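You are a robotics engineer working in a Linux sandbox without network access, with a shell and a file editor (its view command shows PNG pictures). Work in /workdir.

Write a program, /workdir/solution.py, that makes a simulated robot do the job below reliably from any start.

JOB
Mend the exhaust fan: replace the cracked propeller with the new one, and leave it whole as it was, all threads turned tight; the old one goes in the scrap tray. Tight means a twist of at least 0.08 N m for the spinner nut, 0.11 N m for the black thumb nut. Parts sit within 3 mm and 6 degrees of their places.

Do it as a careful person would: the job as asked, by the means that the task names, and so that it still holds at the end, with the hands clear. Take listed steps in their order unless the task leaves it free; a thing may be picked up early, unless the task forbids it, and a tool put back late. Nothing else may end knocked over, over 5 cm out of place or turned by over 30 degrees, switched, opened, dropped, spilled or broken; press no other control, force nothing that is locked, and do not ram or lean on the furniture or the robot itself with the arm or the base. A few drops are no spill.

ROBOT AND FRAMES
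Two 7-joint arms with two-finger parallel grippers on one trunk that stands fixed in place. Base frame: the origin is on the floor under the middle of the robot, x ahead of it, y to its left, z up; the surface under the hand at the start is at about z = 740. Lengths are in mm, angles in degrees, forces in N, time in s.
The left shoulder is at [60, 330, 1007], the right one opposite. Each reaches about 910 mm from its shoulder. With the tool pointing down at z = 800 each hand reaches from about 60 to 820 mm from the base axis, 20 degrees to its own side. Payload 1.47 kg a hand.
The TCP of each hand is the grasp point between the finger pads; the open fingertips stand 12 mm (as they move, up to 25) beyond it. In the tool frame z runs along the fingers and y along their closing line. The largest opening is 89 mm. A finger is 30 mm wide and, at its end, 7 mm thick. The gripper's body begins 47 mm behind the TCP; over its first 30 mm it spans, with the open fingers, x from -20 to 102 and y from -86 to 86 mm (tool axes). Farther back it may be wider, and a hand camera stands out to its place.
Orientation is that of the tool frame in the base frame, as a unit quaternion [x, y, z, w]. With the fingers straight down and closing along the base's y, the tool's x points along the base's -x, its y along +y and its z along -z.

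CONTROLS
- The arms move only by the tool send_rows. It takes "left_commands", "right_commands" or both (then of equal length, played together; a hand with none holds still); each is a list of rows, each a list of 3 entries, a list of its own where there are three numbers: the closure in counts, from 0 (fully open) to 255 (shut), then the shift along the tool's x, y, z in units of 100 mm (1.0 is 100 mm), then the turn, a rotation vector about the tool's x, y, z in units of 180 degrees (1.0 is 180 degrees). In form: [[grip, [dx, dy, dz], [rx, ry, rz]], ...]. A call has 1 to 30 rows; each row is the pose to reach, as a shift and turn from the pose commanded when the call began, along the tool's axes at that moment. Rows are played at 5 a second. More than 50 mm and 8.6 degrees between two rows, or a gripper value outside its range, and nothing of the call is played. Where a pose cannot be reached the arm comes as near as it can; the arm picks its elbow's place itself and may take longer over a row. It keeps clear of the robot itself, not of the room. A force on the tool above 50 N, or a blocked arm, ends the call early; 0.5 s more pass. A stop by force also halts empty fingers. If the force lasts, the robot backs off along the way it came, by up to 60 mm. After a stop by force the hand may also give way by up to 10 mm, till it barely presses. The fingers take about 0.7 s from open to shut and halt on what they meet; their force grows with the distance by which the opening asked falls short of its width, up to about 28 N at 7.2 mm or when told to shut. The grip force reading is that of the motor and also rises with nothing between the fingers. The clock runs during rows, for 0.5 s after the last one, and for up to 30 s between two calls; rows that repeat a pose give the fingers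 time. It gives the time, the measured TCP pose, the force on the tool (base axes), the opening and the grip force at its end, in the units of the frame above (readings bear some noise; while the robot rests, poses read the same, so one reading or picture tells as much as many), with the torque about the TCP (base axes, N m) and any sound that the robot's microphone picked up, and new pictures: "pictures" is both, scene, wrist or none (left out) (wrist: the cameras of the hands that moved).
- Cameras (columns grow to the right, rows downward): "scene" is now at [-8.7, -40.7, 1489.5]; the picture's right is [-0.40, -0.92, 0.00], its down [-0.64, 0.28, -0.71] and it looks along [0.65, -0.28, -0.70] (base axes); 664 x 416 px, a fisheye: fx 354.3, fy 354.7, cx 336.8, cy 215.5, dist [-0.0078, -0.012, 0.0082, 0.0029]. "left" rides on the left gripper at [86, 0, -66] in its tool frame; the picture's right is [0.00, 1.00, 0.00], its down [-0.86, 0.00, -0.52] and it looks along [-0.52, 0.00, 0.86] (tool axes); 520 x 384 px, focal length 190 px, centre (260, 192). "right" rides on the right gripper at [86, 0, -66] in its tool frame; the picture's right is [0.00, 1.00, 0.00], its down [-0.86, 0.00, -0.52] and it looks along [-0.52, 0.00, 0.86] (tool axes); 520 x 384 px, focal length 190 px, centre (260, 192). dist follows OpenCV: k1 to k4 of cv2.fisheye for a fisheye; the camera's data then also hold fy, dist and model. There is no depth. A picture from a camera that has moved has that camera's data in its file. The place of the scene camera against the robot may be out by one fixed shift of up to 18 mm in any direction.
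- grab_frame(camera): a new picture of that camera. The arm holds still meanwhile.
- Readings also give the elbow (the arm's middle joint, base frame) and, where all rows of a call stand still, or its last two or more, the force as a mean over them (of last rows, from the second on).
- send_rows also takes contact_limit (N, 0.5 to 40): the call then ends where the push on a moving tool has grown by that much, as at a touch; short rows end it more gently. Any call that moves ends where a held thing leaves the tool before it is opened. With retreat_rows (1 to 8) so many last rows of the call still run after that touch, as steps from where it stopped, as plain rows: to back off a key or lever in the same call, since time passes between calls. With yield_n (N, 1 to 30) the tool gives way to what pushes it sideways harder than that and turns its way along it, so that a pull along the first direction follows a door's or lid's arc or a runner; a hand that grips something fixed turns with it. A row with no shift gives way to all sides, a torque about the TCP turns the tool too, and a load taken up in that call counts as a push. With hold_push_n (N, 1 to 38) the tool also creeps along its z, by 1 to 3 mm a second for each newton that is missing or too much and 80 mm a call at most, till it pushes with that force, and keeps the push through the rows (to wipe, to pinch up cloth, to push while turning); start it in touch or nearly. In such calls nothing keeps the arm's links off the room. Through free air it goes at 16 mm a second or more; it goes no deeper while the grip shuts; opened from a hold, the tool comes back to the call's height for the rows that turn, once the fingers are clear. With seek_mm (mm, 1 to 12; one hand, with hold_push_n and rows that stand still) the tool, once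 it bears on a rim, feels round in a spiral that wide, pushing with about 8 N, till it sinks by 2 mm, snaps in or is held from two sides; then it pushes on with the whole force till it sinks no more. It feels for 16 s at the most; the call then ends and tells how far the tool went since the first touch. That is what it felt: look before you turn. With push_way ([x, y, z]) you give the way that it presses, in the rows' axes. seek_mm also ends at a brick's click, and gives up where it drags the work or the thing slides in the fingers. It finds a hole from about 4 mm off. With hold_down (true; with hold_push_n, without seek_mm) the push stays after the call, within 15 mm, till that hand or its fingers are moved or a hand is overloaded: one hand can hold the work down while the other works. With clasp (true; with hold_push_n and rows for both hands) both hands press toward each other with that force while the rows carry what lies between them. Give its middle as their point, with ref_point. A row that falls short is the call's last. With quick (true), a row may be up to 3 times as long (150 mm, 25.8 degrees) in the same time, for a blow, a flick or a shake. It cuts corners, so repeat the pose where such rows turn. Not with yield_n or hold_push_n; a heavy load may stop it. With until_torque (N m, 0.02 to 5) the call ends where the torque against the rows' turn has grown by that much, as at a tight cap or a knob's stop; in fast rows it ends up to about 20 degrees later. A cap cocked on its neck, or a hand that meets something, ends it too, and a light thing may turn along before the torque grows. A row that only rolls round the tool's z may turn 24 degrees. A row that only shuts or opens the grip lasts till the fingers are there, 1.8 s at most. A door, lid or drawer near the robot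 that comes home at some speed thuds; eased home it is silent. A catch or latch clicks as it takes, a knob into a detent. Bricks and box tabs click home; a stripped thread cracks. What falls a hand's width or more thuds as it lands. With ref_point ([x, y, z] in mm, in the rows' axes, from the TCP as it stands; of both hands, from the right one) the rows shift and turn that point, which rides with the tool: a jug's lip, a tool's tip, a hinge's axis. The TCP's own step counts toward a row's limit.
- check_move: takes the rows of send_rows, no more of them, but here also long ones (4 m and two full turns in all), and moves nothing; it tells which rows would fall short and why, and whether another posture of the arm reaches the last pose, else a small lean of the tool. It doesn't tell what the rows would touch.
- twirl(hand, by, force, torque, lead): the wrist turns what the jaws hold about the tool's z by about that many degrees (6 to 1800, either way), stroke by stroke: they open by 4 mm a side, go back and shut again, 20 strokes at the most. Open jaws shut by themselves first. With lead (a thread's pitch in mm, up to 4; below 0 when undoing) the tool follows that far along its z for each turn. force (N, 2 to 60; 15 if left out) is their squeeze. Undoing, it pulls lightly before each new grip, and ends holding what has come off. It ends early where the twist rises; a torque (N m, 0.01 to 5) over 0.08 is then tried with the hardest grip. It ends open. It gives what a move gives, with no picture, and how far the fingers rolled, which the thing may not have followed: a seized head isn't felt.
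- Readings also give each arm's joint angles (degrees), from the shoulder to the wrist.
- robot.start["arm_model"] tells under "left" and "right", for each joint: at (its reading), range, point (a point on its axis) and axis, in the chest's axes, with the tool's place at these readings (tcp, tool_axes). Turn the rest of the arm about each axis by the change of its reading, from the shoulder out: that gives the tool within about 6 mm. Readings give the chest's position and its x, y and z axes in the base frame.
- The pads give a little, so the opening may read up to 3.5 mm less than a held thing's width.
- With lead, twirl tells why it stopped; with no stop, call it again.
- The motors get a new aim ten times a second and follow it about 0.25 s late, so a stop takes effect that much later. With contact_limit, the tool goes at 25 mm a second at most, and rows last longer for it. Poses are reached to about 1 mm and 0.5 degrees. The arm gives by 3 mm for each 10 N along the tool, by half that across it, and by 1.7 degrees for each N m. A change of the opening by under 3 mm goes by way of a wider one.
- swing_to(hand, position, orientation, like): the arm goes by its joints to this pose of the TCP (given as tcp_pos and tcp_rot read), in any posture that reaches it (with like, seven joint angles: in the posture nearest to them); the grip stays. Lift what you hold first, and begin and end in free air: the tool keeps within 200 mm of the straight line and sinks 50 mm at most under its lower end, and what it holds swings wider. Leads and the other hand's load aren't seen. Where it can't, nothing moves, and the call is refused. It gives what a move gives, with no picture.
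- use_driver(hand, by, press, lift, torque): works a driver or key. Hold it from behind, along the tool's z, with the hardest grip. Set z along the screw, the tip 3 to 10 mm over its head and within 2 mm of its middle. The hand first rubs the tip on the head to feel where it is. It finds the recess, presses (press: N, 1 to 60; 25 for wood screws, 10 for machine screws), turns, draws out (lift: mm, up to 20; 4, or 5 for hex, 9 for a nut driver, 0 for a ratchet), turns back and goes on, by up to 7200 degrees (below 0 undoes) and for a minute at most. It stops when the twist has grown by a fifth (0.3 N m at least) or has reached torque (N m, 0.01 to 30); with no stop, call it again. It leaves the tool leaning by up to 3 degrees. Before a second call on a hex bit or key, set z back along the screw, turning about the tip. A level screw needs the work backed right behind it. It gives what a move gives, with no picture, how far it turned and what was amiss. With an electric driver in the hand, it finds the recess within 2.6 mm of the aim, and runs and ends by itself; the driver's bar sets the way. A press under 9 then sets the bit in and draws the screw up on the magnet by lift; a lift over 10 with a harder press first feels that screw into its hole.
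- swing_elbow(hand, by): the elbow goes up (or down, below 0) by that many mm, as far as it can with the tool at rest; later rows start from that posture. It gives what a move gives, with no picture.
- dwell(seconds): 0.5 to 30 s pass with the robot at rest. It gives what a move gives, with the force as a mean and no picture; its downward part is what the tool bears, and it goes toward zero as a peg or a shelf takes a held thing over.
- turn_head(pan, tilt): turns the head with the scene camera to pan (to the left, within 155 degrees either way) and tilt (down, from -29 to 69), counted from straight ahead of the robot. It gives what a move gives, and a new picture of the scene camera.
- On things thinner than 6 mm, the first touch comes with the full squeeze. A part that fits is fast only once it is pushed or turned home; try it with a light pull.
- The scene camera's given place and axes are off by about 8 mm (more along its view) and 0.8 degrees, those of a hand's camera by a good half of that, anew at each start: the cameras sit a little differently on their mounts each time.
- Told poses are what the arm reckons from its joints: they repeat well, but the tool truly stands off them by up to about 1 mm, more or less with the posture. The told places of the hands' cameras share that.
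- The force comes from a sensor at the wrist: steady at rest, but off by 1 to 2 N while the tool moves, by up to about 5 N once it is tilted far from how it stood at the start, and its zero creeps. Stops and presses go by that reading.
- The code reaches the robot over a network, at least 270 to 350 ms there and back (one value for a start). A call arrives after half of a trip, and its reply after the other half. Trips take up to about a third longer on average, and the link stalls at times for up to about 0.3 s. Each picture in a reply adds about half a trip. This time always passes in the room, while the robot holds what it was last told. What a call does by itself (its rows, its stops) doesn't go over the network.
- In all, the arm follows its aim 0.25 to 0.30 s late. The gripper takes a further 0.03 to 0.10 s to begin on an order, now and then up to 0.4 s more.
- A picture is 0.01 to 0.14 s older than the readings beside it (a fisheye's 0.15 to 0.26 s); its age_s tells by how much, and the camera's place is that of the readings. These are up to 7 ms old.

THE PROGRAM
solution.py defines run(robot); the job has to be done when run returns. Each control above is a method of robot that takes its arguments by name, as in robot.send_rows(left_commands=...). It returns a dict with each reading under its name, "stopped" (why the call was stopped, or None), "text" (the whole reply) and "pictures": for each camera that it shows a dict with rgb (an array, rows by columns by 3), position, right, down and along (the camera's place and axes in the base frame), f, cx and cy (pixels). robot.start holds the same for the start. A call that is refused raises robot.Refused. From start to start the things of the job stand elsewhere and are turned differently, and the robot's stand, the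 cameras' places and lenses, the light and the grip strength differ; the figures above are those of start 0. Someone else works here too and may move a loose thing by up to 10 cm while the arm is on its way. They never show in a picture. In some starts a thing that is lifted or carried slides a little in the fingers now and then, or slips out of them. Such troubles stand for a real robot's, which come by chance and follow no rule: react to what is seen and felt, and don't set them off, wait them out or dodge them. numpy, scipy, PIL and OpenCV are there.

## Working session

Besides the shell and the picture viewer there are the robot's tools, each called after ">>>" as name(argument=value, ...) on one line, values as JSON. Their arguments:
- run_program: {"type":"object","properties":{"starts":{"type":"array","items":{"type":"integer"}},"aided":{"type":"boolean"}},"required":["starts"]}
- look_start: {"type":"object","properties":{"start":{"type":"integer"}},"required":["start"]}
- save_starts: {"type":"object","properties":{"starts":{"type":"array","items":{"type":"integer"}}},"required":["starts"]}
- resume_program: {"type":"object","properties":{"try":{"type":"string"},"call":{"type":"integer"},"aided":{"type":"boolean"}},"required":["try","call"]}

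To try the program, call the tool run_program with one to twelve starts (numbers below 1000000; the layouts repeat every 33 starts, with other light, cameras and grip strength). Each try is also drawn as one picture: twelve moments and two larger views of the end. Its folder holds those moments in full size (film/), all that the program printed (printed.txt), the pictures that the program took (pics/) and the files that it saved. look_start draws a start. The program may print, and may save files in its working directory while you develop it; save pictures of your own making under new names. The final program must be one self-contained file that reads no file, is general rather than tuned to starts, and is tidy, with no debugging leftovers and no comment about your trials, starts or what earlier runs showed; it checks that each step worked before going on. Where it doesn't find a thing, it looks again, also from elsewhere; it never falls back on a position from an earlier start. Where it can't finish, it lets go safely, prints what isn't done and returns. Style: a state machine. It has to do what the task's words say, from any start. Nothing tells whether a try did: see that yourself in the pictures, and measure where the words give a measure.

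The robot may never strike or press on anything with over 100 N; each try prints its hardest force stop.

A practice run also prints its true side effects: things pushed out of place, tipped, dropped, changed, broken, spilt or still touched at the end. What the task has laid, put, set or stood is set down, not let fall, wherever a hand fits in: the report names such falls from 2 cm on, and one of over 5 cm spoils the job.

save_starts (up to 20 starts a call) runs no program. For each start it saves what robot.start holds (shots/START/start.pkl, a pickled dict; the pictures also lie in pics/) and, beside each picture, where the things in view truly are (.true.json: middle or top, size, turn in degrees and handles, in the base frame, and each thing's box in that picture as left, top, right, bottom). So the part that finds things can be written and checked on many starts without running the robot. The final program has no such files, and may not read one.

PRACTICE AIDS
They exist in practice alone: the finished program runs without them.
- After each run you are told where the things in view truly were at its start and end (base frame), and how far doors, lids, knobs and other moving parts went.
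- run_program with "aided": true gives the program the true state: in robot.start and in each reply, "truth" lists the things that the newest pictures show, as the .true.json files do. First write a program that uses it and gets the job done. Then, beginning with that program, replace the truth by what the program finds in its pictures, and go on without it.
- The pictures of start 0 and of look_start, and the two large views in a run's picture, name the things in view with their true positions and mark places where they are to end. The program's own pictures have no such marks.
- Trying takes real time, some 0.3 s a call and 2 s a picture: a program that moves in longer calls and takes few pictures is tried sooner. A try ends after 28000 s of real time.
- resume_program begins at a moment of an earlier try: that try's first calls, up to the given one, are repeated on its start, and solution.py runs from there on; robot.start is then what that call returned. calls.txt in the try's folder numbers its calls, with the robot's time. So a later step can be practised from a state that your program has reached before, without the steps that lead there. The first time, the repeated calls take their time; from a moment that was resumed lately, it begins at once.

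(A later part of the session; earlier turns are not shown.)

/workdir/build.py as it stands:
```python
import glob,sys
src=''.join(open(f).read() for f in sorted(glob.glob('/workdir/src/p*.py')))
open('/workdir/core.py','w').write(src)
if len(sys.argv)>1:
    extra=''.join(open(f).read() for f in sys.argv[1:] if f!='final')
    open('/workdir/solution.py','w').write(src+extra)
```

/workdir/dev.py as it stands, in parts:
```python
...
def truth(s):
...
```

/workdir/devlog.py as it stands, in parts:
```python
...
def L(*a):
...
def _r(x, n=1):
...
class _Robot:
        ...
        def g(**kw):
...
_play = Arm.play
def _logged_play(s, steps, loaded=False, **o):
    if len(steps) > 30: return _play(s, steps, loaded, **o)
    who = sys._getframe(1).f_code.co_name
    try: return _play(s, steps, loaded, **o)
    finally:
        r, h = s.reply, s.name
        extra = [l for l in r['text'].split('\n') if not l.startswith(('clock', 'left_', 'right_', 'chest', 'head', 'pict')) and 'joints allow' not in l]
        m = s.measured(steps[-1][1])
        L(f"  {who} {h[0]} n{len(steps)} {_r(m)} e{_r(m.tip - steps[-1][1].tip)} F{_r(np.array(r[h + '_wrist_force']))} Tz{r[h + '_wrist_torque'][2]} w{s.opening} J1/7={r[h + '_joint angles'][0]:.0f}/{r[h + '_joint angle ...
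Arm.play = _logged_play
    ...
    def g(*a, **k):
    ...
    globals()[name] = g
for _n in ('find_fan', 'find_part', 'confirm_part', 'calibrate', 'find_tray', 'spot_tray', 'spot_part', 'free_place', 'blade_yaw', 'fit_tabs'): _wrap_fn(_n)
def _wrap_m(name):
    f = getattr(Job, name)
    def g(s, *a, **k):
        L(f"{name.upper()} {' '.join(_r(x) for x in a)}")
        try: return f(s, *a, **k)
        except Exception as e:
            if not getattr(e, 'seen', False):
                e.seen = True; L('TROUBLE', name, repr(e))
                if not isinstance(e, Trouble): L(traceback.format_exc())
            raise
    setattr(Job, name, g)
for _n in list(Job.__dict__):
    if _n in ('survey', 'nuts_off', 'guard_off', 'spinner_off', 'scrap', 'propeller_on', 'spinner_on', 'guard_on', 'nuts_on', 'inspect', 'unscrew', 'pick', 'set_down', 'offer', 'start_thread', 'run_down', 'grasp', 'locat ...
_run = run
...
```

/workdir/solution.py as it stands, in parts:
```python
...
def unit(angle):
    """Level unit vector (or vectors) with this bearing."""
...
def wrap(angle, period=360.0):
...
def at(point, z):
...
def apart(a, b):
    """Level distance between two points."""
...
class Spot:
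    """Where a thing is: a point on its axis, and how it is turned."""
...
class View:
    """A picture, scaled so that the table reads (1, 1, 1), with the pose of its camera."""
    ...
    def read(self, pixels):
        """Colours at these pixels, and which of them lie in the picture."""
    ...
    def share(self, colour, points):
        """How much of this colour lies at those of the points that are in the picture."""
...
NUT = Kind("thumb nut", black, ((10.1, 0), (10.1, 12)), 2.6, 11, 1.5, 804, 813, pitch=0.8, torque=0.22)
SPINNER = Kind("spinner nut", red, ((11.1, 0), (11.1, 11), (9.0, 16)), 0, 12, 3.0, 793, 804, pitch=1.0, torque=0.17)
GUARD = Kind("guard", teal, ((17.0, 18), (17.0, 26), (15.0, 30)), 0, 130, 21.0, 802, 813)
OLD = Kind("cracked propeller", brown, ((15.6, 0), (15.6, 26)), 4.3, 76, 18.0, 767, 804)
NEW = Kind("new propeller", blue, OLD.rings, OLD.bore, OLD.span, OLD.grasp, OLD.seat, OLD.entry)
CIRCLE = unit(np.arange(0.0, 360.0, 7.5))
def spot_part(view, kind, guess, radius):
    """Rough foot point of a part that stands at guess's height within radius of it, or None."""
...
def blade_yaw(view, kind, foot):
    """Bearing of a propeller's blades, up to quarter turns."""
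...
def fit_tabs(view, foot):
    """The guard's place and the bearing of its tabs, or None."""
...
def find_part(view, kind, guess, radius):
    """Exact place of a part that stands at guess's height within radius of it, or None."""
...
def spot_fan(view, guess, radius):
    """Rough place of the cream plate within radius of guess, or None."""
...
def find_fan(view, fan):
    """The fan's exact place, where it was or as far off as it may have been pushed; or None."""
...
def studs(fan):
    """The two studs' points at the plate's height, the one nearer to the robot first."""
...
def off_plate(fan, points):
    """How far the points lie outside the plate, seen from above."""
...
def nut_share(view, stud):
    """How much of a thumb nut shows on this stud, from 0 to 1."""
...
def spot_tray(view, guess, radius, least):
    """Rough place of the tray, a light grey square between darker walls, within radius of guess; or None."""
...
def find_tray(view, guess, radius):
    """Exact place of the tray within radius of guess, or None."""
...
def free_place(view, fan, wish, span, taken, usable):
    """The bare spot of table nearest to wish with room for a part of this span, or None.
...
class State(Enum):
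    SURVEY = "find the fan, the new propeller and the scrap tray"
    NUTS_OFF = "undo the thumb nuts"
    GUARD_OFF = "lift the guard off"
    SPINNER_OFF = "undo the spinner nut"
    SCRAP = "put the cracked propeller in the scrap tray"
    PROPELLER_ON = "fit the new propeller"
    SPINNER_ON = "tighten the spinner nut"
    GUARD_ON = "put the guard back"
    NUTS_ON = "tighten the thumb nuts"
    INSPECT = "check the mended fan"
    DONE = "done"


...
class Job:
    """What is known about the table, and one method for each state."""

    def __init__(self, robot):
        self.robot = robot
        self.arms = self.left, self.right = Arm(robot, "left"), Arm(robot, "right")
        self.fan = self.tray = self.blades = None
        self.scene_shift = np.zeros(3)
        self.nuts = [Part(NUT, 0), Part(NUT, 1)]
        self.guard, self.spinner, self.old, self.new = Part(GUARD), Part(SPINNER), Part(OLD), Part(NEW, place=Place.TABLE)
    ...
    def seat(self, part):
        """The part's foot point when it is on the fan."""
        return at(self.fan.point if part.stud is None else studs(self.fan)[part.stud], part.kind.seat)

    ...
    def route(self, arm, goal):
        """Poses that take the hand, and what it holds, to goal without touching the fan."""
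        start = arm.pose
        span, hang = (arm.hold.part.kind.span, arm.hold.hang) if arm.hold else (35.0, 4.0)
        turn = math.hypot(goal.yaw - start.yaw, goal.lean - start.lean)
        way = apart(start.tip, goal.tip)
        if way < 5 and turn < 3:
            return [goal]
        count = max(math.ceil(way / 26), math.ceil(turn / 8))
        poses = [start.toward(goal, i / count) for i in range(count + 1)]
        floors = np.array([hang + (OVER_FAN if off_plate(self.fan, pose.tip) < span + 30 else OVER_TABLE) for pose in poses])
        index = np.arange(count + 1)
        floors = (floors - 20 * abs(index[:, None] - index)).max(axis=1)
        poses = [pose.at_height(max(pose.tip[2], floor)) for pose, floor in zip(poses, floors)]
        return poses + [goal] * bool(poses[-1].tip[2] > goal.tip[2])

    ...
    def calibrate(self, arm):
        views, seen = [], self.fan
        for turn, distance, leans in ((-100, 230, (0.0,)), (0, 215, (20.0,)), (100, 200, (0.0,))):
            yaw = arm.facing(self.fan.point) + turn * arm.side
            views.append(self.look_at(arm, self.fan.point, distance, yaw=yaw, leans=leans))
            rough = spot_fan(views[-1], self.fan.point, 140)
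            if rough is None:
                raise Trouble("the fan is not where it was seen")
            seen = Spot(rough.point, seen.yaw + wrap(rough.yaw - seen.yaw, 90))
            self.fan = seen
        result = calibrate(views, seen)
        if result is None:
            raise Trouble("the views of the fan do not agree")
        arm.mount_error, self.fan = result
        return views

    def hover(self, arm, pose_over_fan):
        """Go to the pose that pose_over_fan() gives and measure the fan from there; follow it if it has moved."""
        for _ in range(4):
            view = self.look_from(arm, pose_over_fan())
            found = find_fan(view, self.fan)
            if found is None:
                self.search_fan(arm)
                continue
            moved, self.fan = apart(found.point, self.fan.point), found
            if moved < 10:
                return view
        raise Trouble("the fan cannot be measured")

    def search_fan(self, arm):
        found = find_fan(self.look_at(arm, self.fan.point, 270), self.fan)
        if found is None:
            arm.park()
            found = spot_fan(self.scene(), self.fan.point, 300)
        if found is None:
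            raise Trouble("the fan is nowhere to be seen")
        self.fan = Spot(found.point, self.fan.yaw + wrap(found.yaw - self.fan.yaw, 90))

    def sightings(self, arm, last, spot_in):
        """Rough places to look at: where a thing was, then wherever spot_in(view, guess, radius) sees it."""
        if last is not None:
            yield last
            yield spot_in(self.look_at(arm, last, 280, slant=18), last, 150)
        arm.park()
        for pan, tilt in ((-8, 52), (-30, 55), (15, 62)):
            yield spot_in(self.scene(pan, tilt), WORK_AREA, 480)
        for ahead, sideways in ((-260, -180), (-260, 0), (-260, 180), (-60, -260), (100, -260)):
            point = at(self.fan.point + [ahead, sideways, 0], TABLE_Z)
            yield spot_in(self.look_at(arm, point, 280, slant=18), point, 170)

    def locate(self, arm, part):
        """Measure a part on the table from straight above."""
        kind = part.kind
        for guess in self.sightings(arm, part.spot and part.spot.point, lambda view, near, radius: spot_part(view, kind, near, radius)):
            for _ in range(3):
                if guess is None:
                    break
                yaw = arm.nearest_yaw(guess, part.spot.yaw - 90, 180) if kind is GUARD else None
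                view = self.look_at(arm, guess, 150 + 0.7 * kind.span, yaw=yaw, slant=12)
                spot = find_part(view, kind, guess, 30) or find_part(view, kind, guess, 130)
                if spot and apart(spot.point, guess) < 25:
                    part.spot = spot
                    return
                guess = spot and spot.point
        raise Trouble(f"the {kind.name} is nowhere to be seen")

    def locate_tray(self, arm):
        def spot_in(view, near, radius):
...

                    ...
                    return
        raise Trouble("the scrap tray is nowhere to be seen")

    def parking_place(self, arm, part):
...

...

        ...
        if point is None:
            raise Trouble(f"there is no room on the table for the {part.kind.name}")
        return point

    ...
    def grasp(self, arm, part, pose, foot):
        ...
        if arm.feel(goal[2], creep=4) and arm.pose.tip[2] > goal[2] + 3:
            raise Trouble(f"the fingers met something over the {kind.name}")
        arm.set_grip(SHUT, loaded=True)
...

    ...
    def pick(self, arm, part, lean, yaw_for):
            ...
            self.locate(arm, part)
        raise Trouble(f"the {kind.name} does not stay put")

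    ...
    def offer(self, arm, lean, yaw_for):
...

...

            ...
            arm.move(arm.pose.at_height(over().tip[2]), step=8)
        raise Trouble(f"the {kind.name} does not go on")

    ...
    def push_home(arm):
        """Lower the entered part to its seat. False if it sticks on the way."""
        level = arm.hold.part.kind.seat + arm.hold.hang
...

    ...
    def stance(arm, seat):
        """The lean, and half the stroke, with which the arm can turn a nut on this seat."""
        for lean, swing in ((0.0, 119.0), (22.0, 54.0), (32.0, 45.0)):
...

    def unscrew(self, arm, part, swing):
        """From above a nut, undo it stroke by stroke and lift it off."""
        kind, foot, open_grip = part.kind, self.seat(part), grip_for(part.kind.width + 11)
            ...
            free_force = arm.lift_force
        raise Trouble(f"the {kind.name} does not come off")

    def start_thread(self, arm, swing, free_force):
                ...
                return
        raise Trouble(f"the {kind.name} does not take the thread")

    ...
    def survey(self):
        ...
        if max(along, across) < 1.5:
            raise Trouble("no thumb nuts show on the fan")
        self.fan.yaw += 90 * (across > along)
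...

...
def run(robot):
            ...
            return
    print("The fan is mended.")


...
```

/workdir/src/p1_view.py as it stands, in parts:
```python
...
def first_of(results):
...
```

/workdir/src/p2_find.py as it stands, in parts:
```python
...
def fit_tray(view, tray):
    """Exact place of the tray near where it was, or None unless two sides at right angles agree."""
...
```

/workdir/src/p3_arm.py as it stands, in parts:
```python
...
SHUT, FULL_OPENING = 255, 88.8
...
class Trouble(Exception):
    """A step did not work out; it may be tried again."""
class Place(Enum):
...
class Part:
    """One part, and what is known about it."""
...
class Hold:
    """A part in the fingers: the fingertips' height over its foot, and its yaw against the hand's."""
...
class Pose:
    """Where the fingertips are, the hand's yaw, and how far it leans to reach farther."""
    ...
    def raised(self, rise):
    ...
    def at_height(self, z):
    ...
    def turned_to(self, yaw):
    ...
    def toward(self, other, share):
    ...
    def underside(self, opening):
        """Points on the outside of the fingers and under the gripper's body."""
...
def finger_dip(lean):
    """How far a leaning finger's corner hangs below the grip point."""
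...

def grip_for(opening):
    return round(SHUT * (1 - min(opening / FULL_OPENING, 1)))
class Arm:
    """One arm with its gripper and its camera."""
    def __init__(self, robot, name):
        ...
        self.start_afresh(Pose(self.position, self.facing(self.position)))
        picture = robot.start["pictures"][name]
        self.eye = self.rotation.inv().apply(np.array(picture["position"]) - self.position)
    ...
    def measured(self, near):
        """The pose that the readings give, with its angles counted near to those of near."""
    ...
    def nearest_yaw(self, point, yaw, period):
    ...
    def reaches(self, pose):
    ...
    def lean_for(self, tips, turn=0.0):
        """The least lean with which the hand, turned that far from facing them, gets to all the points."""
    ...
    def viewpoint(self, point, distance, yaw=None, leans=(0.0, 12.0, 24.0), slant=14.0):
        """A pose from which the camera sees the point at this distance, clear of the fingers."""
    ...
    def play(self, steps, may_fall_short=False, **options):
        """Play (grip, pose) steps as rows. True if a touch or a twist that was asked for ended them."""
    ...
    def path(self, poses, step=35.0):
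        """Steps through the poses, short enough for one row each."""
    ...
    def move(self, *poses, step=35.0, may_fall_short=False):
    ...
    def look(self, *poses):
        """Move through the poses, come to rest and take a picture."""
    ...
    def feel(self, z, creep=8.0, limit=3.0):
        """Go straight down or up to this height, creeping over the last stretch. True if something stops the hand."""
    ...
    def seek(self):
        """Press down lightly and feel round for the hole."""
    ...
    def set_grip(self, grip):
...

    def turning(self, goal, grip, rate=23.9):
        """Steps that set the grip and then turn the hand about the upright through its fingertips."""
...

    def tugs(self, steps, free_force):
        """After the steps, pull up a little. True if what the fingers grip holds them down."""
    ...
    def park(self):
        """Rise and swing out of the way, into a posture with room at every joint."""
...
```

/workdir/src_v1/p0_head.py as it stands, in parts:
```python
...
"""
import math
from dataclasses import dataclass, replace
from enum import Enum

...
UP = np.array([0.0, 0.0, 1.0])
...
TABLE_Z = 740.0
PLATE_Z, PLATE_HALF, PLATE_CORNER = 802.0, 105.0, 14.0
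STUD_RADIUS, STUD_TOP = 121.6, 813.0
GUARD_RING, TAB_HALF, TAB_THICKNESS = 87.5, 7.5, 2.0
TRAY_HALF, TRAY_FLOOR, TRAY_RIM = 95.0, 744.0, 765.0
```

```bash
cd /workdir && python3 - <<'EOF'
p=open('src/p3_arm.py').read()
a=p.index('    def turning('); b=p.index('    def tugs(')
p=p[:a]+'''    def turning(self, goal, grip, rate=None):
        """Steps that set the grip and then turn the hand about the upright through its fingertips."""
        start = self.pose
        count = max(1, math.ceil(abs(goal.yaw - start.yaw) / (rate or (8.4 if start.lean else 23.9)) - 1e-6))
        first = [(self.grip, start)] + [(grip, start)] * (grip != self.grip)
        return first + [(grip, start.toward(goal, i / count)) for i in range(1, count + 1)]

    def turn_freely(self, yaw, grip):
        """Set the grip and swing the hand round to this yaw."""
        rate, options = (22.5, {"quick": True}) if self.pose.lean else (None, {})
        steps = self.turning(self.pose.turned_to(yaw), grip, rate)
        self.play(steps + steps[-1:], **options)

'''+p[b:]
open('src/p3_arm.py','w').write(p)
p=open('src/p0_head.py').read()
p=p.replace('import math\n','import math\nfrom collections import Counter\n')
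open('src/p0_head.py','w').write(p)
EOF
cat > src/p4_job.py <<'EOF'

# ---------------------------------------------------------------- the job

OVER_FAN, OVER_TABLE = 845.0, 785.0    # least heights of a carried part's foot
THREAD_TURN = 2300.0                   # about how far a nut turns between tight and free
WORK_AREA = np.array([550.0, 0.0, TABLE_Z])
MOST_SETBACKS = 7                      # in any one state


class State(Enum):
    SURVEY = "find the fan"
    NUTS_OFF = "undo the thumb nuts"
    GUARD_OFF = "lift the guard off"
    SPINNER_OFF = "undo the spinner nut"
    SCRAP = "put the cracked propeller in the scrap tray"
    PROPELLER_ON = "fit the new propeller"
    SPINNER_ON = "tighten the spinner nut"
    GUARD_ON = "put the guard back"
    NUTS_ON = "tighten the thumb nuts"
    INSPECT = "check the mended fan"
    DONE = "done"
    RECOVER = "put things in order after a setback"
    ABANDON = "give up"


class Job:
    """What is known about the table, and one method for each state."""

    def __init__(self, robot):
        self.robot = robot
        self.arms = self.left, self.right = Arm(robot, "left"), Arm(robot, "right")
        self.fan = self.tray = self.blades = None
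        self.scene_shift = np.zeros(3)
        self.nuts = [Part(NUT, 0), Part(NUT, 1)]
        self.guard, self.spinner, self.old, self.new = Part(GUARD), Part(SPINNER), Part(OLD), Part(NEW, place=Place.TABLE)
        self.parts = [*self.nuts, self.guard, self.spinner, self.old, self.new]
        self.task, self.setbacks = State.SURVEY, Counter()

    # ---- getting about

    def seat(self, part):
        """The part's foot point when it is on the fan."""
        return at(self.fan.point if part.stud is None else studs(self.fan)[part.stud], part.kind.seat)

    def bystanders(self, part):
        """The other parts that stand at a known place, each with its foot point."""
        return [(other, self.seat(other) if other.place is Place.FAN else other.spot.point) for other in self.parts
                if other is not part and (other.place is Place.FAN or other.place is not Place.HAND and other.spot)]

    def arm_for(self, *points):
        """The arm that is best placed for these points, with the other one cleared away and its camera calibrated."""
        arm = min(self.arms, key=lambda arm: max(apart(arm.shoulder, point) for point in points))
        (self.right if arm is self.left else self.left).park()
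        if arm.mount_error is None:
            self.calibrate(arm)
        return arm

    def route(self, arm, goal):
        """Poses that take the hand, and what it holds, to goal without touching the fan."""
        start = arm.pose
        span, hang = (arm.hold.part.kind.span, arm.hold.hang) if arm.hold else (35.0, 4.0)
        turn = math.hypot(goal.yaw - start.yaw, goal.lean - start.lean)
        way = apart(start.tip, goal.tip)
        if way < 5 and turn < 3:
            return [goal]
        count = max(math.ceil(way / 26), math.ceil(turn / 8))
        poses = [start.toward(goal, i / count) for i in range(count + 1)]
        floors = np.array([hang + (OVER_FAN if off_plate(self.fan, pose.tip) < span + 30 else OVER_TABLE) for pose in poses])
        index = np.arange(count + 1)
        floors = (floors - 20 * abs(index[:, None] - index)).max(axis=1)
        poses = [pose.at_height(max(pose.tip[2], floor)) for pose, floor in zip(poses, floors)]
        return poses + [goal] * bool(poses[-1].tip[2] > goal.tip[2])

    def look_from(self, arm, goal):
        return arm.look(*self.route(arm, goal))

    def look_at(self, arm, point, distance, aside=0.0, **options):
        """A picture of the point from about this far and that far to the side, with the fingers kept above the fan."""
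        while True:
            pose = arm.viewpoint(point, distance, **options)
            pose = replace(pose, tip=pose.tip + aside * unit(pose.yaw + 90))
            if off_plate(self.fan, pose.tip) > 110 or pose.tip[2] > OVER_FAN + 4:
                return self.look_from(arm, pose)
            distance += 10

    def scene(self, pan=-8, tilt=52):
        view = View(self.robot.turn_head(pan=pan, tilt=tilt)["pictures"]["scene"])
        view.position = view.position + self.scene_shift
        return view

    # ---- finding things

    def calibrate(self, arm):
        """Measure the fan and the mounting of the arm's camera from three sides."""
        views = []
        for turn, distance, lean in ((-100, 230, 0.0), (0, 215, 20.0), (100, 200, 0.0)):
            yaw = arm.facing(self.fan.point) + turn * arm.side
            views.append(self.look_at(arm, self.fan.point, distance, yaw=yaw, leans=(lean,)))
            self.follow_fan(spot_fan(views[-1], self.fan.point, 140))
        result = calibrate(views, self.fan)
        if result is None:
            raise Trouble("the views of the fan do not agree")
        arm.mount_error, self.fan = result
        return views

    def follow_fan(self, rough):
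        if rough is None:
            raise Trouble("the fan is not where it was seen")
        self.fan = Spot(rough.point, self.fan.yaw + wrap(rough.yaw - self.fan.yaw, 90))

    def hover(self, arm, pose_over_fan):
        """Go to the pose that pose_over_fan() gives and measure the fan from there; follow it if it has moved."""
        for _ in range(4):
            view = self.look_from(arm, pose_over_fan())
            found = find_fan(view, self.fan)
            if found is None:
                wide = self.look_at(arm, self.fan.point, 270)
                self.follow_fan(find_fan(wide, self.fan) or spot_fan(self.scene(), self.fan.point, 300))
                continue
            moved, self.fan = apart(found.point, self.fan.point), found
            if moved < 10:
                return view
        raise Trouble("the fan cannot be measured")

    def sightings(self, arm, last, spot_in):
        """Rough places to look at: where a thing was, then wherever spot_in(view, guess, radius) sees it."""
        if last is not None:
            yield last
            facing = arm.facing(last)
            for yaw in (facing, facing - 90, facing + 90):
                yield spot_in(self.look_at(arm, at(last, TABLE_Z), 290, yaw=yaw, slant=18), last, 190)
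        arm.park()
        for pan, tilt in ((-8, 52), (-30, 55), (15, 62)):
            yield spot_in(self.scene(pan, tilt), WORK_AREA, 480)
        for ahead, sideways in ((-240, 180), (-240, 0), (-240, -180), (-40, 220 * arm.side), (80, 220 * arm.side)):
            point = at(self.fan.point + [ahead, sideways, 0], TABLE_Z)
            yield spot_in(self.look_at(arm, point, 290, slant=18), point, 190)

    def locate(self, arm, part):
        """Find a loose part and measure it from two sides."""
        kind, last = part.kind, part.spot
        twins = [foot for other, foot in self.bystanders(part) if other.kind is kind and other.place is not Place.LOST]

        def spot_in(view, near, radius):
            return first_of(spot_part(view, kind, at(near, z), radius, twins) for z in (TABLE_Z, PLATE_Z + 8))

        for guess in self.sightings(arm, last and last.point, spot_in):
            for _ in range(2):
                if guess is None:
                    break
                yaw = arm.nearest_yaw(guess, last.yaw - 90, 180) if kind is GUARD else None
                views = [self.look_at(arm, guess, 175 + 0.5 * kind.span, aside, yaw=yaw, slant=12) for aside in (-50, 50)]
                spot = find_part(views, kind, guess, 40, twins) or find_part(views, kind, guess, 150, twins)
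                if spot and apart(spot.point, guess) < 45:
                    if kind is GUARD:
                        spot.yaw = last.yaw if spot.yaw is None else last.yaw + wrap(spot.yaw - last.yaw, 180)
                    part.spot = spot
                    return
                guess = spot and spot.point
        raise Trouble(f"the {kind.name} is nowhere to be seen")

    def locate_tray(self, arm):
        def spot_in(view, near, radius):
            spot = spot_tray(view, near, radius, 0.3)
            return spot and spot.point

        for guess in self.sightings(arm, self.tray and self.tray.point, spot_in):
            found = guess is not None and find_tray(self.look_at(arm, guess, 250), guess, 130)
            if found:
                self.tray = found
                return
        raise Trouble("the scrap tray is nowhere to be seen")

    def parking_place(self, arm):
        """A bare spot in front of the fan for the held part, leaving room for the guard while that is still on."""
        view, part = self.scene(), arm.hold.part
        taken = [(foot, other.kind.span + 20) for other, foot in self.bystanders(part) if other.place is not Place.FAN]
        taken += [(self.tray.point, 1.42 * TRAY_HALF)] if self.tray else []

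        def choose(hand, span, lean):
            def usable(points, nearest):
                distance = apart(points, hand.shoulder)
                ahead = points[..., 0] > max(250, self.fan.point[0] - 370)
                return ahead & (distance > nearest + 4.5 * lean) & (distance < 630) & (points[..., 1] * hand.side > -170)

            wish = self.fan.point + [-260, 70 * hand.side, 0]
            return first_of(free_place(view, self.fan, wish, span, taken, lambda points: usable(points, nearest)) for nearest in (330, 250))

        if self.guard.place is Place.FAN:
            kept = choose(min(self.arms, key=lambda hand: apart(hand.shoulder, self.fan.point)), GUARD.span, 0)
            taken += [(kept, GUARD.span + 20)] * (kept is not None)
        point = choose(arm, max(part.kind.span, 22), arm.pose.lean)
        if point is None:
            raise Trouble(f"there is no room on the table for the {part.kind.name}")
        return point

    def crowding(self, part, pose):
        """How near the hand comes to other things when it takes the part in this pose; 0 if it has room."""
        points = pose.underside(part.kind.width + 11)
        columns = [(off_plate(self.fan, points), PLATE_Z)]
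        columns += [(apart(points, stud) - 3, STUD_TOP) for stud in [self.fan.point, *studs(self.fan)]]
        for other, foot in self.bystanders(part):
            columns += [(apart(points, foot) - other.kind.width / 2, foot[2] + other.kind.height),
                        (apart(points, foot) - min(other.kind.span, GUARD_RING), foot[2] + 0.6 * other.kind.height)]
        return sum(np.square(np.maximum(6 - np.maximum(beside, points[:, 2] - top), 0)).sum() for beside, top in columns)

    # ---- handling parts

    @staticmethod
    def gripping(kind, foot, pose):
        """The pose, turned like the given one, in which the fingers hold a part that stands on foot."""
        return replace(pose, tip=foot + (kind.grasp + finger_dip(pose.lean)) * UP)

    def grasp(self, arm, kind, foot, pose):
        """Straddle the part that stands on foot, coming down from above, and shut the fingers."""
        goal = self.gripping(kind, foot, pose)
        arm.move(goal.at_height(arm.pose.tip[2]))
        if arm.feel(goal.tip[2], creep=4) and arm.pose.tip[2] > goal.tip[2] + 4:
            raise Trouble(f"the fingers met something over the {kind.name}")
        arm.set_grip(SHUT)
        self.check_grip(arm, kind)

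    @staticmethod
    def check_grip(arm, kind):
        if abs(arm.opening - kind.width) > 3:
            raise Trouble(f"the fingers do not have the {kind.name}")

    @staticmethod
    def take(arm, part, spot):
        """Count the part that stands at spot as held."""
        arm.hold = Hold(part, arm.pose.tip[2] - spot.point[2], spot.yaw - arm.pose.yaw)
        part.place, part.spot = Place.HAND, spot

    @staticmethod
    def leave(arm, place):
        """Count the held part as standing where it is."""
        hold, arm.hold = arm.hold, None
        hold.part.place, hold.part.spot = place, Spot(arm.pose.tip - hold.hang * UP, arm.pose.yaw + hold.twist)

    def let_go(self, arm, place):
        """Open the fingers, raise them clear of the part and look at it."""
        kind = arm.hold.part.kind
        self.leave(arm, place)
        arm.set_grip(kind.open_grip)
        return arm.look(arm.pose.raised(10), arm.pose.raised(45))

    def pick(self, arm, part, lean=0.0, yaws_for=None):
        """Pick a loose part up, with at least this lean. yaws_for(spot) lists the yaws that will do, the best first."""
        kind = part.kind
        for _ in range(3):
            self.locate(arm, part)
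            foot = part.spot.point
            lean = max(lean, arm.lean_for([foot + 50 * UP]))
            yaws = yaws_for(part.spot) if yaws_for else [arm.facing(foot) + turn for turn in sorted(range(-105, 106, 15), key=abs)]
            poses = [self.gripping(kind, foot, Pose(foot, yaw, lean)) for yaw in yaws]
            pose = min(poses, key=lambda pose: (not arm.reaches(pose), self.crowding(part, pose)))
            arm.grip = kind.open_grip
            again = fit_part(self.look_from(arm, pose.at_height(foot[2] + kind.height + 22)), kind, foot)
            if again is not None and apart(again, foot) < 4:
                part.spot.point = (foot + again) / 2
                self.grasp(arm, kind, part.spot.point, pose)
                self.take(arm, part, part.spot)
                arm.move(arm.pose.raised(6), arm.pose.raised(25))
                return
        raise Trouble(f"the {kind.name} does not stay put")

    def set_down(self, arm, point, place):
        """Carry the held part to point, lower it till it stands, let go and see that it is there."""
        part, hang = arm.hold.part, arm.hold.hang
        kind, facing = part.kind, arm.facing(point)
        yaw = np.clip(arm.pose.yaw, facing - 110, facing + 110) if kind is GUARD else facing
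        arm.move(*self.route(arm, Pose(point + (hang + 30) * UP, yaw, arm.pose.lean)))
        level, askew = point[2] + hang, 0.2 * kind.span * (place is Place.TABLE)
        if not arm.feel(level - 6, creep=14) or arm.pose.tip[2] > level + 9 + askew:
            raise Trouble(f"the {kind.name} did not come to stand")
        standing = fit_part(self.let_go(arm, place), kind, point, 12)
        if standing is None:
            part.place = Place.LOST
            raise Trouble(f"the {kind.name} is not where it was set down")
        part.spot.point = standing

    def put_aside(self, arm):
        self.set_down(arm, self.parking_place(arm), Place.TABLE)

    def lift_off(self, arm, part, spot):
        """Draw the gripped part off its stud or shaft. False if it is still fast."""
        self.take(arm, part, spot)
        gripped = arm.pose
        if not arm.feel(part.kind.entry + arm.hold.hang + 8, creep=0, limit=4):
            return True
        self.leave(arm, Place.FAN)
        arm.move(gripped, step=5)
        return False

    def take_off(self, arm, part, lean, yaw_for):
        """Lift a part that merely sits on the fan."""
        def over():
            return Pose(at(self.fan.point, max(OVER_FAN + 5, part.kind.seat + part.kind.height + 30)), yaw_for(), lean)

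        arm.grip = part.kind.open_grip
        self.hover(arm, over)
        self.grasp(arm, part.kind, self.seat(part), over())
        if not self.lift_off(arm, part, Spot(self.seat(part), self.fan.yaw)):
            raise Trouble(f"the {part.kind.name} is still fast")

    def offer(self, arm, lean, yaw_for, turn=0.0):
        """Bring the held part down over its stud or shaft, turned on by so much, and feel for it if need be.

        Gives the upward force that the hand reads while it hangs free.
        """
        part, hang = arm.hold.part, arm.hold.hang
        kind, level = part.kind, part.kind.entry + hang

        def over():
            return Pose(at(self.seat(part), level + 22), yaw_for(), lean)

        for _ in range(3):
            self.check_hold(arm, self.hover(arm, over))
            ready = over().turned_to(over().yaw + turn)
            arm.move(ready, ready.raised(-14))
            free_force = arm.force[2]
            touched = arm.feel(level - 8, creep=13)
            if arm.pose.tip[2] > level - 1.8:
                arm.seek()
            if arm.pose.tip[2] < level - 1.8 and (touched if kind.pitch else self.push_home(arm)):
                return free_force
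            arm.move(arm.pose.at_height(ready.tip[2]), step=8)
        raise Trouble(f"the {kind.name} does not go on")

    @staticmethod
    def push_home(arm):
        """Lower the entered part to its seat. False if it sticks on the way."""
        level = arm.hold.part.kind.seat + arm.hold.hang
        for attempt in range(4):
            if attempt > 1:
                arm.seek()
            arm.feel(level - 5, creep=10)
            if arm.pose.tip[2] < level + 2.5:
                return True
        return False

    @staticmethod
    def check_hold(arm, view):
        """See whether the part still sits in the fingers as it was taken."""
        hold, pose = arm.hold, arm.measured(arm.pose)
        part, foot = hold.part, pose.tip - hold.hang * UP
        seen = fit_part(view, part.kind, foot, 12)
        if seen is not None and apart(seen, foot) > 3 and part.shifts < 2:
            part.shifts += 1
            raise Trouble(f"the {part.kind.name} has shifted in the fingers")
        tabs = part.kind is GUARD and fit_tabs(view, foot)
        if tabs:
            hold.twist += wrap(tabs.yaw - pose.yaw - hold.twist, 180)

    # ---- threads

    @staticmethod
    def stance(arm, seat):
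        """The lean, and half the stroke, with which the arm can turn a nut on this seat."""
        for lean, swing in ((0.0, 119.0), (22.0, 54.0), (32.0, 45.0)):
            if arm.reaches(Pose(at(seat, OVER_FAN + 5), arm.facing(seat) + swing, lean)):
                break
        return lean, swing

    def nut_foot(self, part):
        """The foot point of a nut that is more or less screwed on."""
        return self.seat(part) + UP * part.kind.pitch * np.clip(part.undone, 0, THREAD_TURN) / 360

    def unscrew(self, arm, part, swing):
        """From above a nut, undo it stroke by stroke and lift it off."""
        kind, facing = part.kind, arm.facing(self.seat(part))
        arm.turn_freely(facing - swing, kind.open_grip)
        free_force = arm.force[2]
        self.grasp(arm, kind, self.nut_foot(part), arm.pose)
        part.tight, hang = False, arm.pose.tip[2] - self.nut_foot(part)[2]
        for _ in range(math.ceil((THREAD_TURN + 900) / (2 * swing))):
            part.undone += 2 * swing
            steps = arm.turning(Pose(self.nut_foot(part) + hang * UP, facing + swing, arm.pose.lean), SHUT)
            if part.undone < THREAD_TURN - 500:
                arm.play(steps)
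            elif not arm.tugs(steps, free_force) and self.lift_off(arm, part, Spot(self.nut_foot(part))):
                return
            self.check_grip(arm, kind)
            arm.turn_freely(facing - swing, kind.open_grip)
            free_force = arm.force[2]
        raise Trouble(f"the {kind.name} does not come off")

    def start_thread(self, arm, part, swing, free_force):
        """Turn the offered nut on with a light push, till it holds against a pull."""
        kind, sunk = part.kind, arm.pose
        self.leave(arm, Place.FAN)
        part.undone = THREAD_TURN
        for press in np.linspace(0.7, 2.2, math.ceil(400 / swing)):
            goal = sunk.raised(-kind.pitch * swing / 180).turned_to(sunk.yaw - 2 * swing)
            arm.pose = sunk.raised(-press)
            if arm.tugs(arm.turning(goal.raised(-press), SHUT, None if sunk.lean else 15.0), free_force):
                arm.pose = goal
                part.undone -= 2 * swing
                return
            self.check_grip(arm, kind)
            arm.move(goal.at_height(sunk.tip[2]), step=1.5)
            arm.turn_freely(sunk.yaw, kind.open_grip)
            free_force = arm.force[2]
        raise Trouble(f"the {kind.name} does not take the thread")

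    def run_down(self, arm, part, swing):
        """Screw a started nut down stroke by stroke, and tighten it when the twist comes."""
        kind, first = part.kind, arm.facing(arm.pose.tip) + swing
        lowest = self.gripping(kind, self.seat(part), arm.pose).tip[2]
        snug = False
        while part.undone > -1200:
            arm.turn_freely(first, kind.open_grip)
            if snug and self.tighten(arm, part):
                break
            start, near = arm.pose, part.undone < 800
            goal = start.at_height(max(lowest, start.tip[2] - kind.pitch * swing / 180)).turned_to(first - 2 * swing)
            steps = arm.turning(goal, SHUT, 10.0 if near and not start.lean else None)
            snug = arm.play(steps, until_torque=0.11 if near else 0.2)
            self.check_grip(arm, kind)
            part.undone -= start.yaw - arm.pose.yaw
            arm.pose = start.toward(goal, (start.yaw - arm.pose.yaw) / (start.yaw - goal.yaw))
        arm.set_grip(kind.open_grip)
        arm.move(arm.pose.raised(10), arm.pose.at_height(OVER_FAN + 8))
        if not -1200 < part.undone < 700:
            raise Trouble(f"the {kind.name} did not get tight at its seat")
        part.tight = True

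    def tighten(self, arm, part):
        """Turn a nut on in short steps and read the twist at rest. True if it is well past tight, False if it runs free."""
        zero, wanted, twists = arm.twist, 1.7 * part.kind.tight, [0.0]
        arm.set_grip(SHUT)
        while len(twists) < 12 and min(twists[-2:]) < wanted:
            by = 2.0 if twists[-1] >= wanted else 6.0
            steps = arm.turning(arm.pose.turned_to(arm.pose.yaw - by), SHUT, 3.0)
            arm.play(steps + steps[-1:])
            self.check_grip(arm, part.kind)
            part.undone -= by
            twists.append(arm.twist - zero)
            if len(twists) > 4 and max(twists[-2:]) < 0.04:
                break
        return min(twists[-2:]) > 1.3 * part.kind.tight

    def take_off_nut(self, part):
        if part.place is Place.FAN:
            arm = self.arm_for(self.seat(part))
            lean, swing = self.stance(arm, self.seat(part))
            arm.grip = part.kind.open_grip
            self.hover(arm, lambda: Pose(at(self.seat(part), OVER_FAN + 5), arm.facing(self.seat(part)), lean))
            self.unscrew(arm, part, swing)
            self.put_aside(arm)

    def put_on_nut(self, part):
        """Screw a nut on; one that was left half on is first taken off again."""
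        if not part.tight:
            self.take_off_nut(part)
            arm = self.arm_for(self.seat(part), part.spot.point)
            self.pick(arm, part, self.stance(arm, self.seat(part))[0])
            lean = arm.pose.lean
            swing = self.stance(arm, self.seat(part))[1] if not lean else 54.0 if lean < 25 else 45.0
            free_force = self.offer(arm, lean, lambda: arm.facing(self.seat(part)), swing)
            self.start_thread(arm, part, swing, free_force)
            self.run_down(arm, part, swing)

    # ---- the states

    def survey(self):
        for arm in self.arms:
            arm.park()
        for pan, tilt in ((-8, 52), (-30, 45), (15, 45)):
            view = self.scene(pan, tilt)
            rough = spot_fan(view, WORK_AREA, 420)
            if rough:
                break
        else:
            raise Trouble("the fan is nowhere to be seen")
        self.fan = rough
        views = self.calibrate(self.left)
        shift = self.fan.point - rough.point
        if np.linalg.norm(shift) < 40:
            self.scene_shift, view.position = self.scene_shift + shift, view.position + shift
        along, across = (sum(nut_share(seen, stud) for seen in views for stud in studs(Spot(self.fan.point, self.fan.yaw + turn)))
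                         for turn in (0, 90))
        if max(along, across) < 1.5:
            raise Trouble("no thumb nuts show on the fan")
        self.fan.yaw += 90 * (across > along)
        self.tray = spot_tray(view, WORK_AREA, 480, 0.3)
        propeller = spot_part(view, NEW, WORK_AREA, 480)
        self.new.spot = None if propeller is None else Spot(propeller)
        return State.NUTS_OFF

    def nuts_off(self):
        for nut in self.nuts:
            self.take_off_nut(nut)
        return State.GUARD_OFF

    def guard_off(self):
        if self.guard.place is Place.FAN:
            arm = self.arm_for(self.fan.point)
            lean = arm.lean_for([at(self.fan.point, OVER_FAN + 25)], 45)
            self.take_off(arm, self.guard, lean, lambda: arm.nearest_yaw(self.fan.point, self.fan.yaw - 90, 180))
            self.put_aside(arm)
        return State.SPINNER_OFF

    def spinner_off(self):
        if self.blades is None:
            arm = self.arm_for(self.fan.point)
            view = self.hover(arm, lambda: arm.viewpoint(self.fan.point, 200, slant=8))
            self.blades = blade_yaw(view, OLD, self.seat(self.old)) - self.fan.yaw
        self.take_off_nut(self.spinner)
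        return State.SCRAP

    def scrap(self):
        arm = self.arm_for(self.tray.point if self.tray else self.right.shoulder)
        self.locate_tray(arm)
        if self.old.place is not Place.TRAY or apart(self.old.spot.point, self.tray.point) > 30:
            points = [self.tray.point] + [self.fan.point] * (self.old.place is Place.FAN)
            lean = arm.lean_for([at(point, OVER_FAN + 25) for point in points])
            if self.old.place is Place.FAN:
                self.take_off(arm, self.old, lean, lambda: arm.facing(self.fan.point))
            else:
                self.pick(arm, self.old, lean)
            over = Pose(at(self.tray.point, OVER_TABLE + 20 + arm.hold.hang), arm.facing(self.tray.point), arm.pose.lean)
            found = fit_tray(self.look_from(arm, over), self.tray)
            if found is None and self.setbacks[State.SCRAP] < 2:
                raise Trouble("the scrap tray is not where it was")
            self.tray = found or self.tray
            self.set_down(arm, self.tray.point, Place.TRAY)
            return State.SCRAP
        return State.PROPELLER_ON

    def propeller_on(self):
        def yaw_for():
            return arm.nearest_yaw(self.fan.point, self.fan.yaw + self.blades - arm.hold.twist, 90)

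        def yaws_for(spot):
            yaw = arm.nearest_yaw(spot.point, spot.yaw - self.fan.yaw - self.blades + arm.facing(self.fan.point), 90)
            return [yaw, yaw - 90, yaw + 90]

        arm = self.arm_for(self.new.spot.point if self.new.spot else self.right.shoulder)
        self.pick(arm, self.new, arm.lean_for([at(self.fan.point, OVER_FAN + 25)]), yaws_for)
        self.offer(arm, arm.pose.lean, yaw_for)
        self.let_go(arm, Place.FAN)
        return State.SPINNER_ON

    def spinner_on(self):
        self.put_on_nut(self.spinner)
        return State.GUARD_ON

    def guard_on(self):
        def yaws_for(spot):
            yaw = spot.yaw - self.fan.yaw + arm.nearest_yaw(self.fan.point, self.fan.yaw - 90, 180)
            return [arm.nearest_yaw(spot.point, yaw + flip, 360) for flip in (0, 180)]

        arm = self.arm_for(self.fan.point, self.guard.spot.point)
        self.pick(arm, self.guard, arm.lean_for([at(self.fan.point, OVER_FAN + 25)], 45), yaws_for)
        self.offer(arm, arm.pose.lean, lambda: arm.nearest_yaw(self.fan.point, self.fan.yaw - arm.hold.twist, 180))
        self.let_go(arm, Place.FAN)
        return State.NUTS_ON

    def nuts_on(self):
        for nut in self.nuts:
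            self.put_on_nut(nut)
        return State.INSPECT

    def inspect(self):
        arm = self.arm_for(self.fan.point)
        view = self.hover(arm, lambda: arm.viewpoint(self.fan.point, 230, arm.nearest_yaw(self.fan.point, self.fan.yaw - 90, 180)))
        arm.park()
        knob = fit_part(view, GUARD, self.seat(self.guard))
        if knob is None or apart(knob, self.fan.point) > 3:
            raise Trouble("the guard does not show at its place")
        if min(nut_share(view, stud) for stud in studs(self.fan)) < 0.5:
            raise Trouble("a thumb nut does not show on its stud")
        if view.share(blue, self.seat(self.new) + NEW.mark + 55 * CIRCLE) < 0.05:
            raise Trouble("the new propeller does not show under the guard")
        return State.DONE

    def recover(self):
        """Empty the hands, and find what has been dropped; then the interrupted state starts again."""
        for arm in self.arms:
            if arm.hold:
                arm.move(arm.pose.at_height(max(arm.pose.tip[2], self.clear_height(arm))), step=15, may_fall_short=True)
                self.put_aside(arm)
            elif not arm.parked:
                arm.set_grip(min(arm.grip, grip_for(max(arm.opening, NUT.width) + 11)))
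        for part in self.parts:
            if part.place is Place.LOST:
                self.retrieve(part)
        for arm in self.arms:
            arm.park()
        return self.task

    def clear_height(self, arm):
        over_fan = off_plate(self.fan, arm.pose.tip) < arm.hold.part.kind.span + 30
        return arm.hold.hang + (OVER_FAN if over_fan else OVER_TABLE)

    def retrieve(self, part):
        """Find a dropped part; unless it lies on the table, take it and put it there."""
        arm = self.arm_for(part.spot.point)
        self.locate(arm, part)
        if part.spot.point[2] > TRAY_FLOOR + 3:
            self.pick(arm, part)
            self.put_aside(arm)
        part.place = Place.TABLE

    def abandon(self):
        """Let go safely, clear the hands away and tell what is left to do."""
        for arm in self.arms:
            for release in (self.put_aside, self.lower):
                if arm.hold:
                    with suppress(Trouble, self.robot.Refused):
                        release(arm)
            with suppress(Trouble, self.robot.Refused):
                arm.park()
        states = list(State)
        print("Not done:", "; ".join(state.value for state in states[states.index(self.task):states.index(State.DONE)]))
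        self.task = State.ABANDON
        return State.DONE

    def lower(self, arm):
        """Set the held part down on whatever is under it."""
        arm.feel(TABLE_Z + arm.hold.hang - 6, creep=60)
        self.let_go(arm, Place.LOST)

    def step(self, state):
        """Carry out one state and give the next."""
        if state not in (State.RECOVER, State.ABANDON):
            self.task = state
        try:
            return getattr(self, state.name.lower())()
        except (Trouble, self.robot.Refused) as trouble:
            print(f"Setback, trying to {state.value}: {trouble}")
            self.setbacks[self.task] += 1
            return State.RECOVER if self.setbacks[self.task] <= MOST_SETBACKS else State.ABANDON


def run(robot):
    job, state = Job(robot), State.SURVEY
    while state is not State.DONE:
        state = job.step(state)
    if job.task is State.INSPECT:
        print("The fan is mended.")
EOF
sed -i 's/^from collections import Counter$/from collections import Counter\nfrom contextlib import suppress/' src/p0_head.py
python3 - <<'EOF'
p=open('/workdir/devlog.py').read()
p=p.replace('''def _logged_play(s, steps, loaded=False, **o):
    if len(steps) > 30: return _play(s, steps, loaded, **o)''','''def _logged_play(s, steps, may_fall_short=False, **o):
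    if len(steps) > 30: return _play(s, steps, may_fall_short, **o)''').replace('try: return _play(s, steps, loaded, **o)','try: return _play(s, steps, may_fall_short, **o)')
p=p.replace("Tz{r[h + '_wrist_torque'][2]}","Tz{s.twist:.3f}")
p=p.replace("'confirm_part', ","'fit_tray', 'nut_share', ").replace("'spot_tray', 'spot_part', ","'spot_tray', ")
p=p.replace("'locate', 'recover')","'locate', 'recover', 'retrieve', 'abandon', 'tighten', 'take_off')")
p=p.replace("""    if isinstance(x, Spot): return f"({_r(x.point, n)} {x.yaw:.2f})\"""","""    if isinstance(x, Spot): return f"({_r(x.point, n)} {_r(x.yaw)})\"""")
p=p.replace("""def _wrap_m(name):""","""_fit_part = fit_part
def fit_part(view, kind, foot, *a):
    r = _fit_part(view, kind, foot, *a)
    who = sys._getframe(1).f_code.co_name
    if who not in ('<listcomp>', 'find_part'): L(f"    fit_part[{who}]({kind.name}, {_r(foot)}) -> {None if r is None else _r((r - foot)[:2], 2)}")
    return r
_share = View.share
def _logged_share(s, colour, points):
    r = _share(s, colour, points)
    if colour is blue: L('    blue', _r(r))
    return r
View.share = _logged_share
def _wrap_m(name):""")
p=p.replace("L('TROUBLE', name, repr(e))","L('TROUBLE', name, repr(e))")
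open('/workdir/devlog.py','w').write(p)
EOF
cd /workdir && python3 build.py devlog.py && python3 -m pyflakes solution.py 2>/dev/null | head; python3 -c "import solution"; python3 t11.py 2>&1 | tail -20; python3 t13.py
```

```text
.012_start0 7 guard d152 a25 z802 None None 0.02s
..012_start1 7 guard d149 a25 z802 None None 0.02s
..012_start1 96 guard d174 a28 z740 [-2.5 -2.5] [-0.7 -1.9] 0.02s
......012_start1 159 thumb nut d125 a2 z740 [0.5 5. ] [0.3 2.5] 0.02s
......012_start17 38 guard d230 a13 z802 [-1.   3.5] [-1.2  2.7] 0.02s
012_start17 39 thumb nut d251 a32 z804 [2.  3.5] [ 6.2 -1.8] 0.02s
012_start17 39 guard d215 a6 z802 [3.5 0.5] [3.2 1. ] 0.02s
.012_start17 41 thumb nut d158 a31 z804 [0.5 3.5] [-2.2  0.2] 0.02s
...012_start17 81 spinner nut d205 a6 z793 [-1.  2.] [-1.7  1.2] 0.02s
...012_start2 7 guard d152 a20 z802 None None 0.02s
.012_start2 38 guard d229 a14 z802 [-2.5 -4. ] [-2.3 -4.9] 0.02s
012_start2 39 thumb nut d247 a30 z804 [-7.  8.] [-4.  3.] 0.02s
012_start2 39 guard d216 a7 z802 [-2.5  3.5] [-4.   3.3] 0.02s
012_start2 40 guard d198 a12 z802 [3.5 3.5] [3.5 3.6] 0.02s
..................012_start23 38 guard d230 a14 z802 [ 3.5 -4. ] [ 2.1 -5.2] 0.02s
012_start23 39 thumb nut d245 a30 z804 [-8.5  3.5] [-3.8 -0.8] 0.02s
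012_start23 39 guard d214 a6 z802 [-4. -1.] [-4.9 -1.1] 0.02s
012_start23 40 guard d199 a14 z802 [-1.   6.5] [-1.7  5.7] 0.02s
.012_start7 7 guard d147 a25 z802 None None 0.02s
.815 [650. 121. 815.] [650.75 111.75 815.  ]
820 [651.5 125.5 820. ] [650.  116.5 820. ]
825 [650. 130. 825.] [649.5 121.  825. ]
```

```bash
cd /workdir && python3 - <<'EOF'
p=open('src/p4_job.py').read()
def rep(a,b):
    global p
    assert p.count(a)==1,(a,p.count(a))
    p=p.replace(a,b)
rep('''    @staticmethod
    def stance(arm, seat):
        """The lean, and half the stroke, with which the arm can turn a nut on this seat."""
        for lean, swing in ((0.0, 119.0), (22.0, 54.0), (32.0, 45.0)):
            if arm.reaches(Pose(at(seat, OVER_FAN + 5), arm.facing(seat) + swing, lean)):
                break
        return lean, swing
''','''    def turning_lean(self, arm, part):
        """The lean with which the arm can turn this nut on its seat."""
        tip = at(self.seat(part), OVER_FAN + 5)
        return next((lean for lean in (0.0, 22.0) if arm.reaches(Pose(tip, arm.facing(tip) + half_stroke(lean), lean))), 32.0)
''')
rep('''    def unscrew(self, arm, part, swing):
        """From above a nut, undo it stroke by stroke and lift it off."""
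        kind, facing = part.kind, arm.facing(self.seat(part))
''','''    def unscrew(self, arm, part):
        """From above a nut, undo it stroke by stroke and lift it off."""
        kind, facing, swing = part.kind, arm.facing(self.seat(part)), half_stroke(arm.pose.lean)
''')
rep('''        part.tight, hang = False, arm.pose.tip[2] - self.nut_foot(part)[2]
''','''        part.tight, part.undone = False, max(part.undone, 0.0)
        hang = arm.pose.tip[2] - self.nut_foot(part)[2]
''')
rep('''    def start_thread(self, arm, part, swing, free_force):
        """Turn the offered nut on with a light push, till it holds against a pull."""
        kind, sunk = part.kind, arm.pose
''','''    def start_thread(self, arm, part, free_force):
        """Turn the offered nut on with a light push, till it holds against a pull."""
        kind, sunk, swing = part.kind, arm.pose, half_stroke(arm.pose.lean)
''')
rep('''            free_force = arm.force[2]
        raise Trouble(f"the {kind.name} does not take the thread")''','''            free_force = arm.force[2]
            arm.set_grip(SHUT)
        raise Trouble(f"the {kind.name} does not take the thread")''')
rep('''    def run_down(self, arm, part, swing):
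        """Screw a started nut down stroke by stroke, and tighten it when the twist comes."""
        kind, first = part.kind, arm.facing(arm.pose.tip) + swing
''','''    def run_down(self, arm, part):
        """Screw a started nut down stroke by stroke, and tighten it when the twist comes."""
        kind, swing = part.kind, half_stroke(arm.pose.lean)
        first = arm.facing(arm.pose.tip) + swing
''')
rep('''            lean, swing = self.stance(arm, self.seat(part))
            arm.grip = part.kind.open_grip''','''            lean = self.turning_lean(arm, part)
            arm.grip = part.kind.open_grip''')
rep('self.unscrew(arm, part, swing)','self.unscrew(arm, part)')
rep('''            self.pick(arm, part, self.stance(arm, self.seat(part))[0])
            lean = arm.pose.lean
            swing = self.stance(arm, self.seat(part))[1] if not lean else 54.0 if lean < 25 else 45.0
            free_force = self.offer(arm, lean, lambda: arm.facing(self.seat(part)), swing)
            self.start_thread(arm, part, swing, free_force)
            self.run_down(arm, part, swing)
''','''            self.pick(arm, part, self.turning_lean(arm, part))
            free_force = self.offer(arm, lambda: arm.facing(self.seat(part)), half_stroke(arm.pose.lean))
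            self.start_thread(arm, part, free_force)
            self.run_down(arm, part)
''')
rep('def offer(self, arm, lean, yaw_for, turn=0.0):','def offer(self, arm, yaw_for, turn=0.0):')
rep('''        part, hang = arm.hold.part, arm.hold.hang
        kind, level = part.kind, part.kind.entry + hang
''','''        part, lean = arm.hold.part, arm.pose.lean
        kind, level = part.kind, part.kind.entry + arm.hold.hang
''')
rep('self.offer(arm, arm.pose.lean, yaw_for)','self.offer(arm, yaw_for)')
rep('self.offer(arm, arm.pose.lean, lambda','self.offer(arm, lambda')
a=p.index('    def scrap(self):'); b=p.index('    def propeller_on(self):')
p=p[:a]+'''    def scrap(self):
        arm = self.arm_for(self.tray.point if self.tray else self.right.shoulder)
        self.locate_tray(arm)
        points = [self.tray.point] + [self.fan.point] * (self.old.place is Place.FAN)
        lean = arm.lean_for([at(point, OVER_FAN + 25) for point in points])
        if self.old.place is Place.FAN:
            self.take_off(arm, self.old, lean, lambda: arm.facing(self.fan.point))
        else:
            self.pick(arm, self.old, lean)
        over = Pose(at(self.tray.point, OVER_TABLE + 20 + arm.hold.hang), arm.facing(self.tray.point), arm.pose.lean)
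        found = fit_tray(self.look_from(arm, over), self.tray)
        if found is None and self.setbacks[State.SCRAP] < 2:
            raise Trouble("the scrap tray is not where it was")
        self.set_down(arm, (found or self.tray).point, Place.TRAY)
        self.locate_tray(arm)
        if apart(self.old.spot.point, self.tray.point) > 30:
            raise Trouble("the cracked propeller does not show in the tray")
        return State.PROPELLER_ON

'''+p[b:]
rep('''        """Find a dropped part; unless it lies on the table, take it and put it there."""''','''        """Find a dropped part; if it is needed again and lies on something, take it and put it on the table."""''')
rep('if part.spot.point[2] > TRAY_FLOOR + 3:','if part.spot.point[2] > TABLE_Z + 1 and part is not self.old:')
open('src/p4_job.py','w').write(p)
p=open('src/p3_arm.py').read()
rep('''def grip_for(opening):''','''def half_stroke(lean):
    """How far the wrist can turn either way about the upright with this lean."""
    return 119.0 if not lean else 54.0 if lean < 25 else 45.0


def grip_for(opening):''')
open('src/p3_arm.py','w').write(p)
EOF
python3 build.py devlog.py && python3 -c "import solution" && (python3 -m pyflakes core.py || true)
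python3 - <<'EOF'
import sys; sys.path.insert(0,'/workdir')
from dev import *
for s in range(33):
    T=truth(s); g=lambda n: [round(v) for v in T[n].get('centre',T[n].get('top'))[:2]] if n in T else None
    print(s,g('exhaust fan'),g('new propeller'),g('scrap'),end=' | ')
EOF
```

```text
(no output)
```

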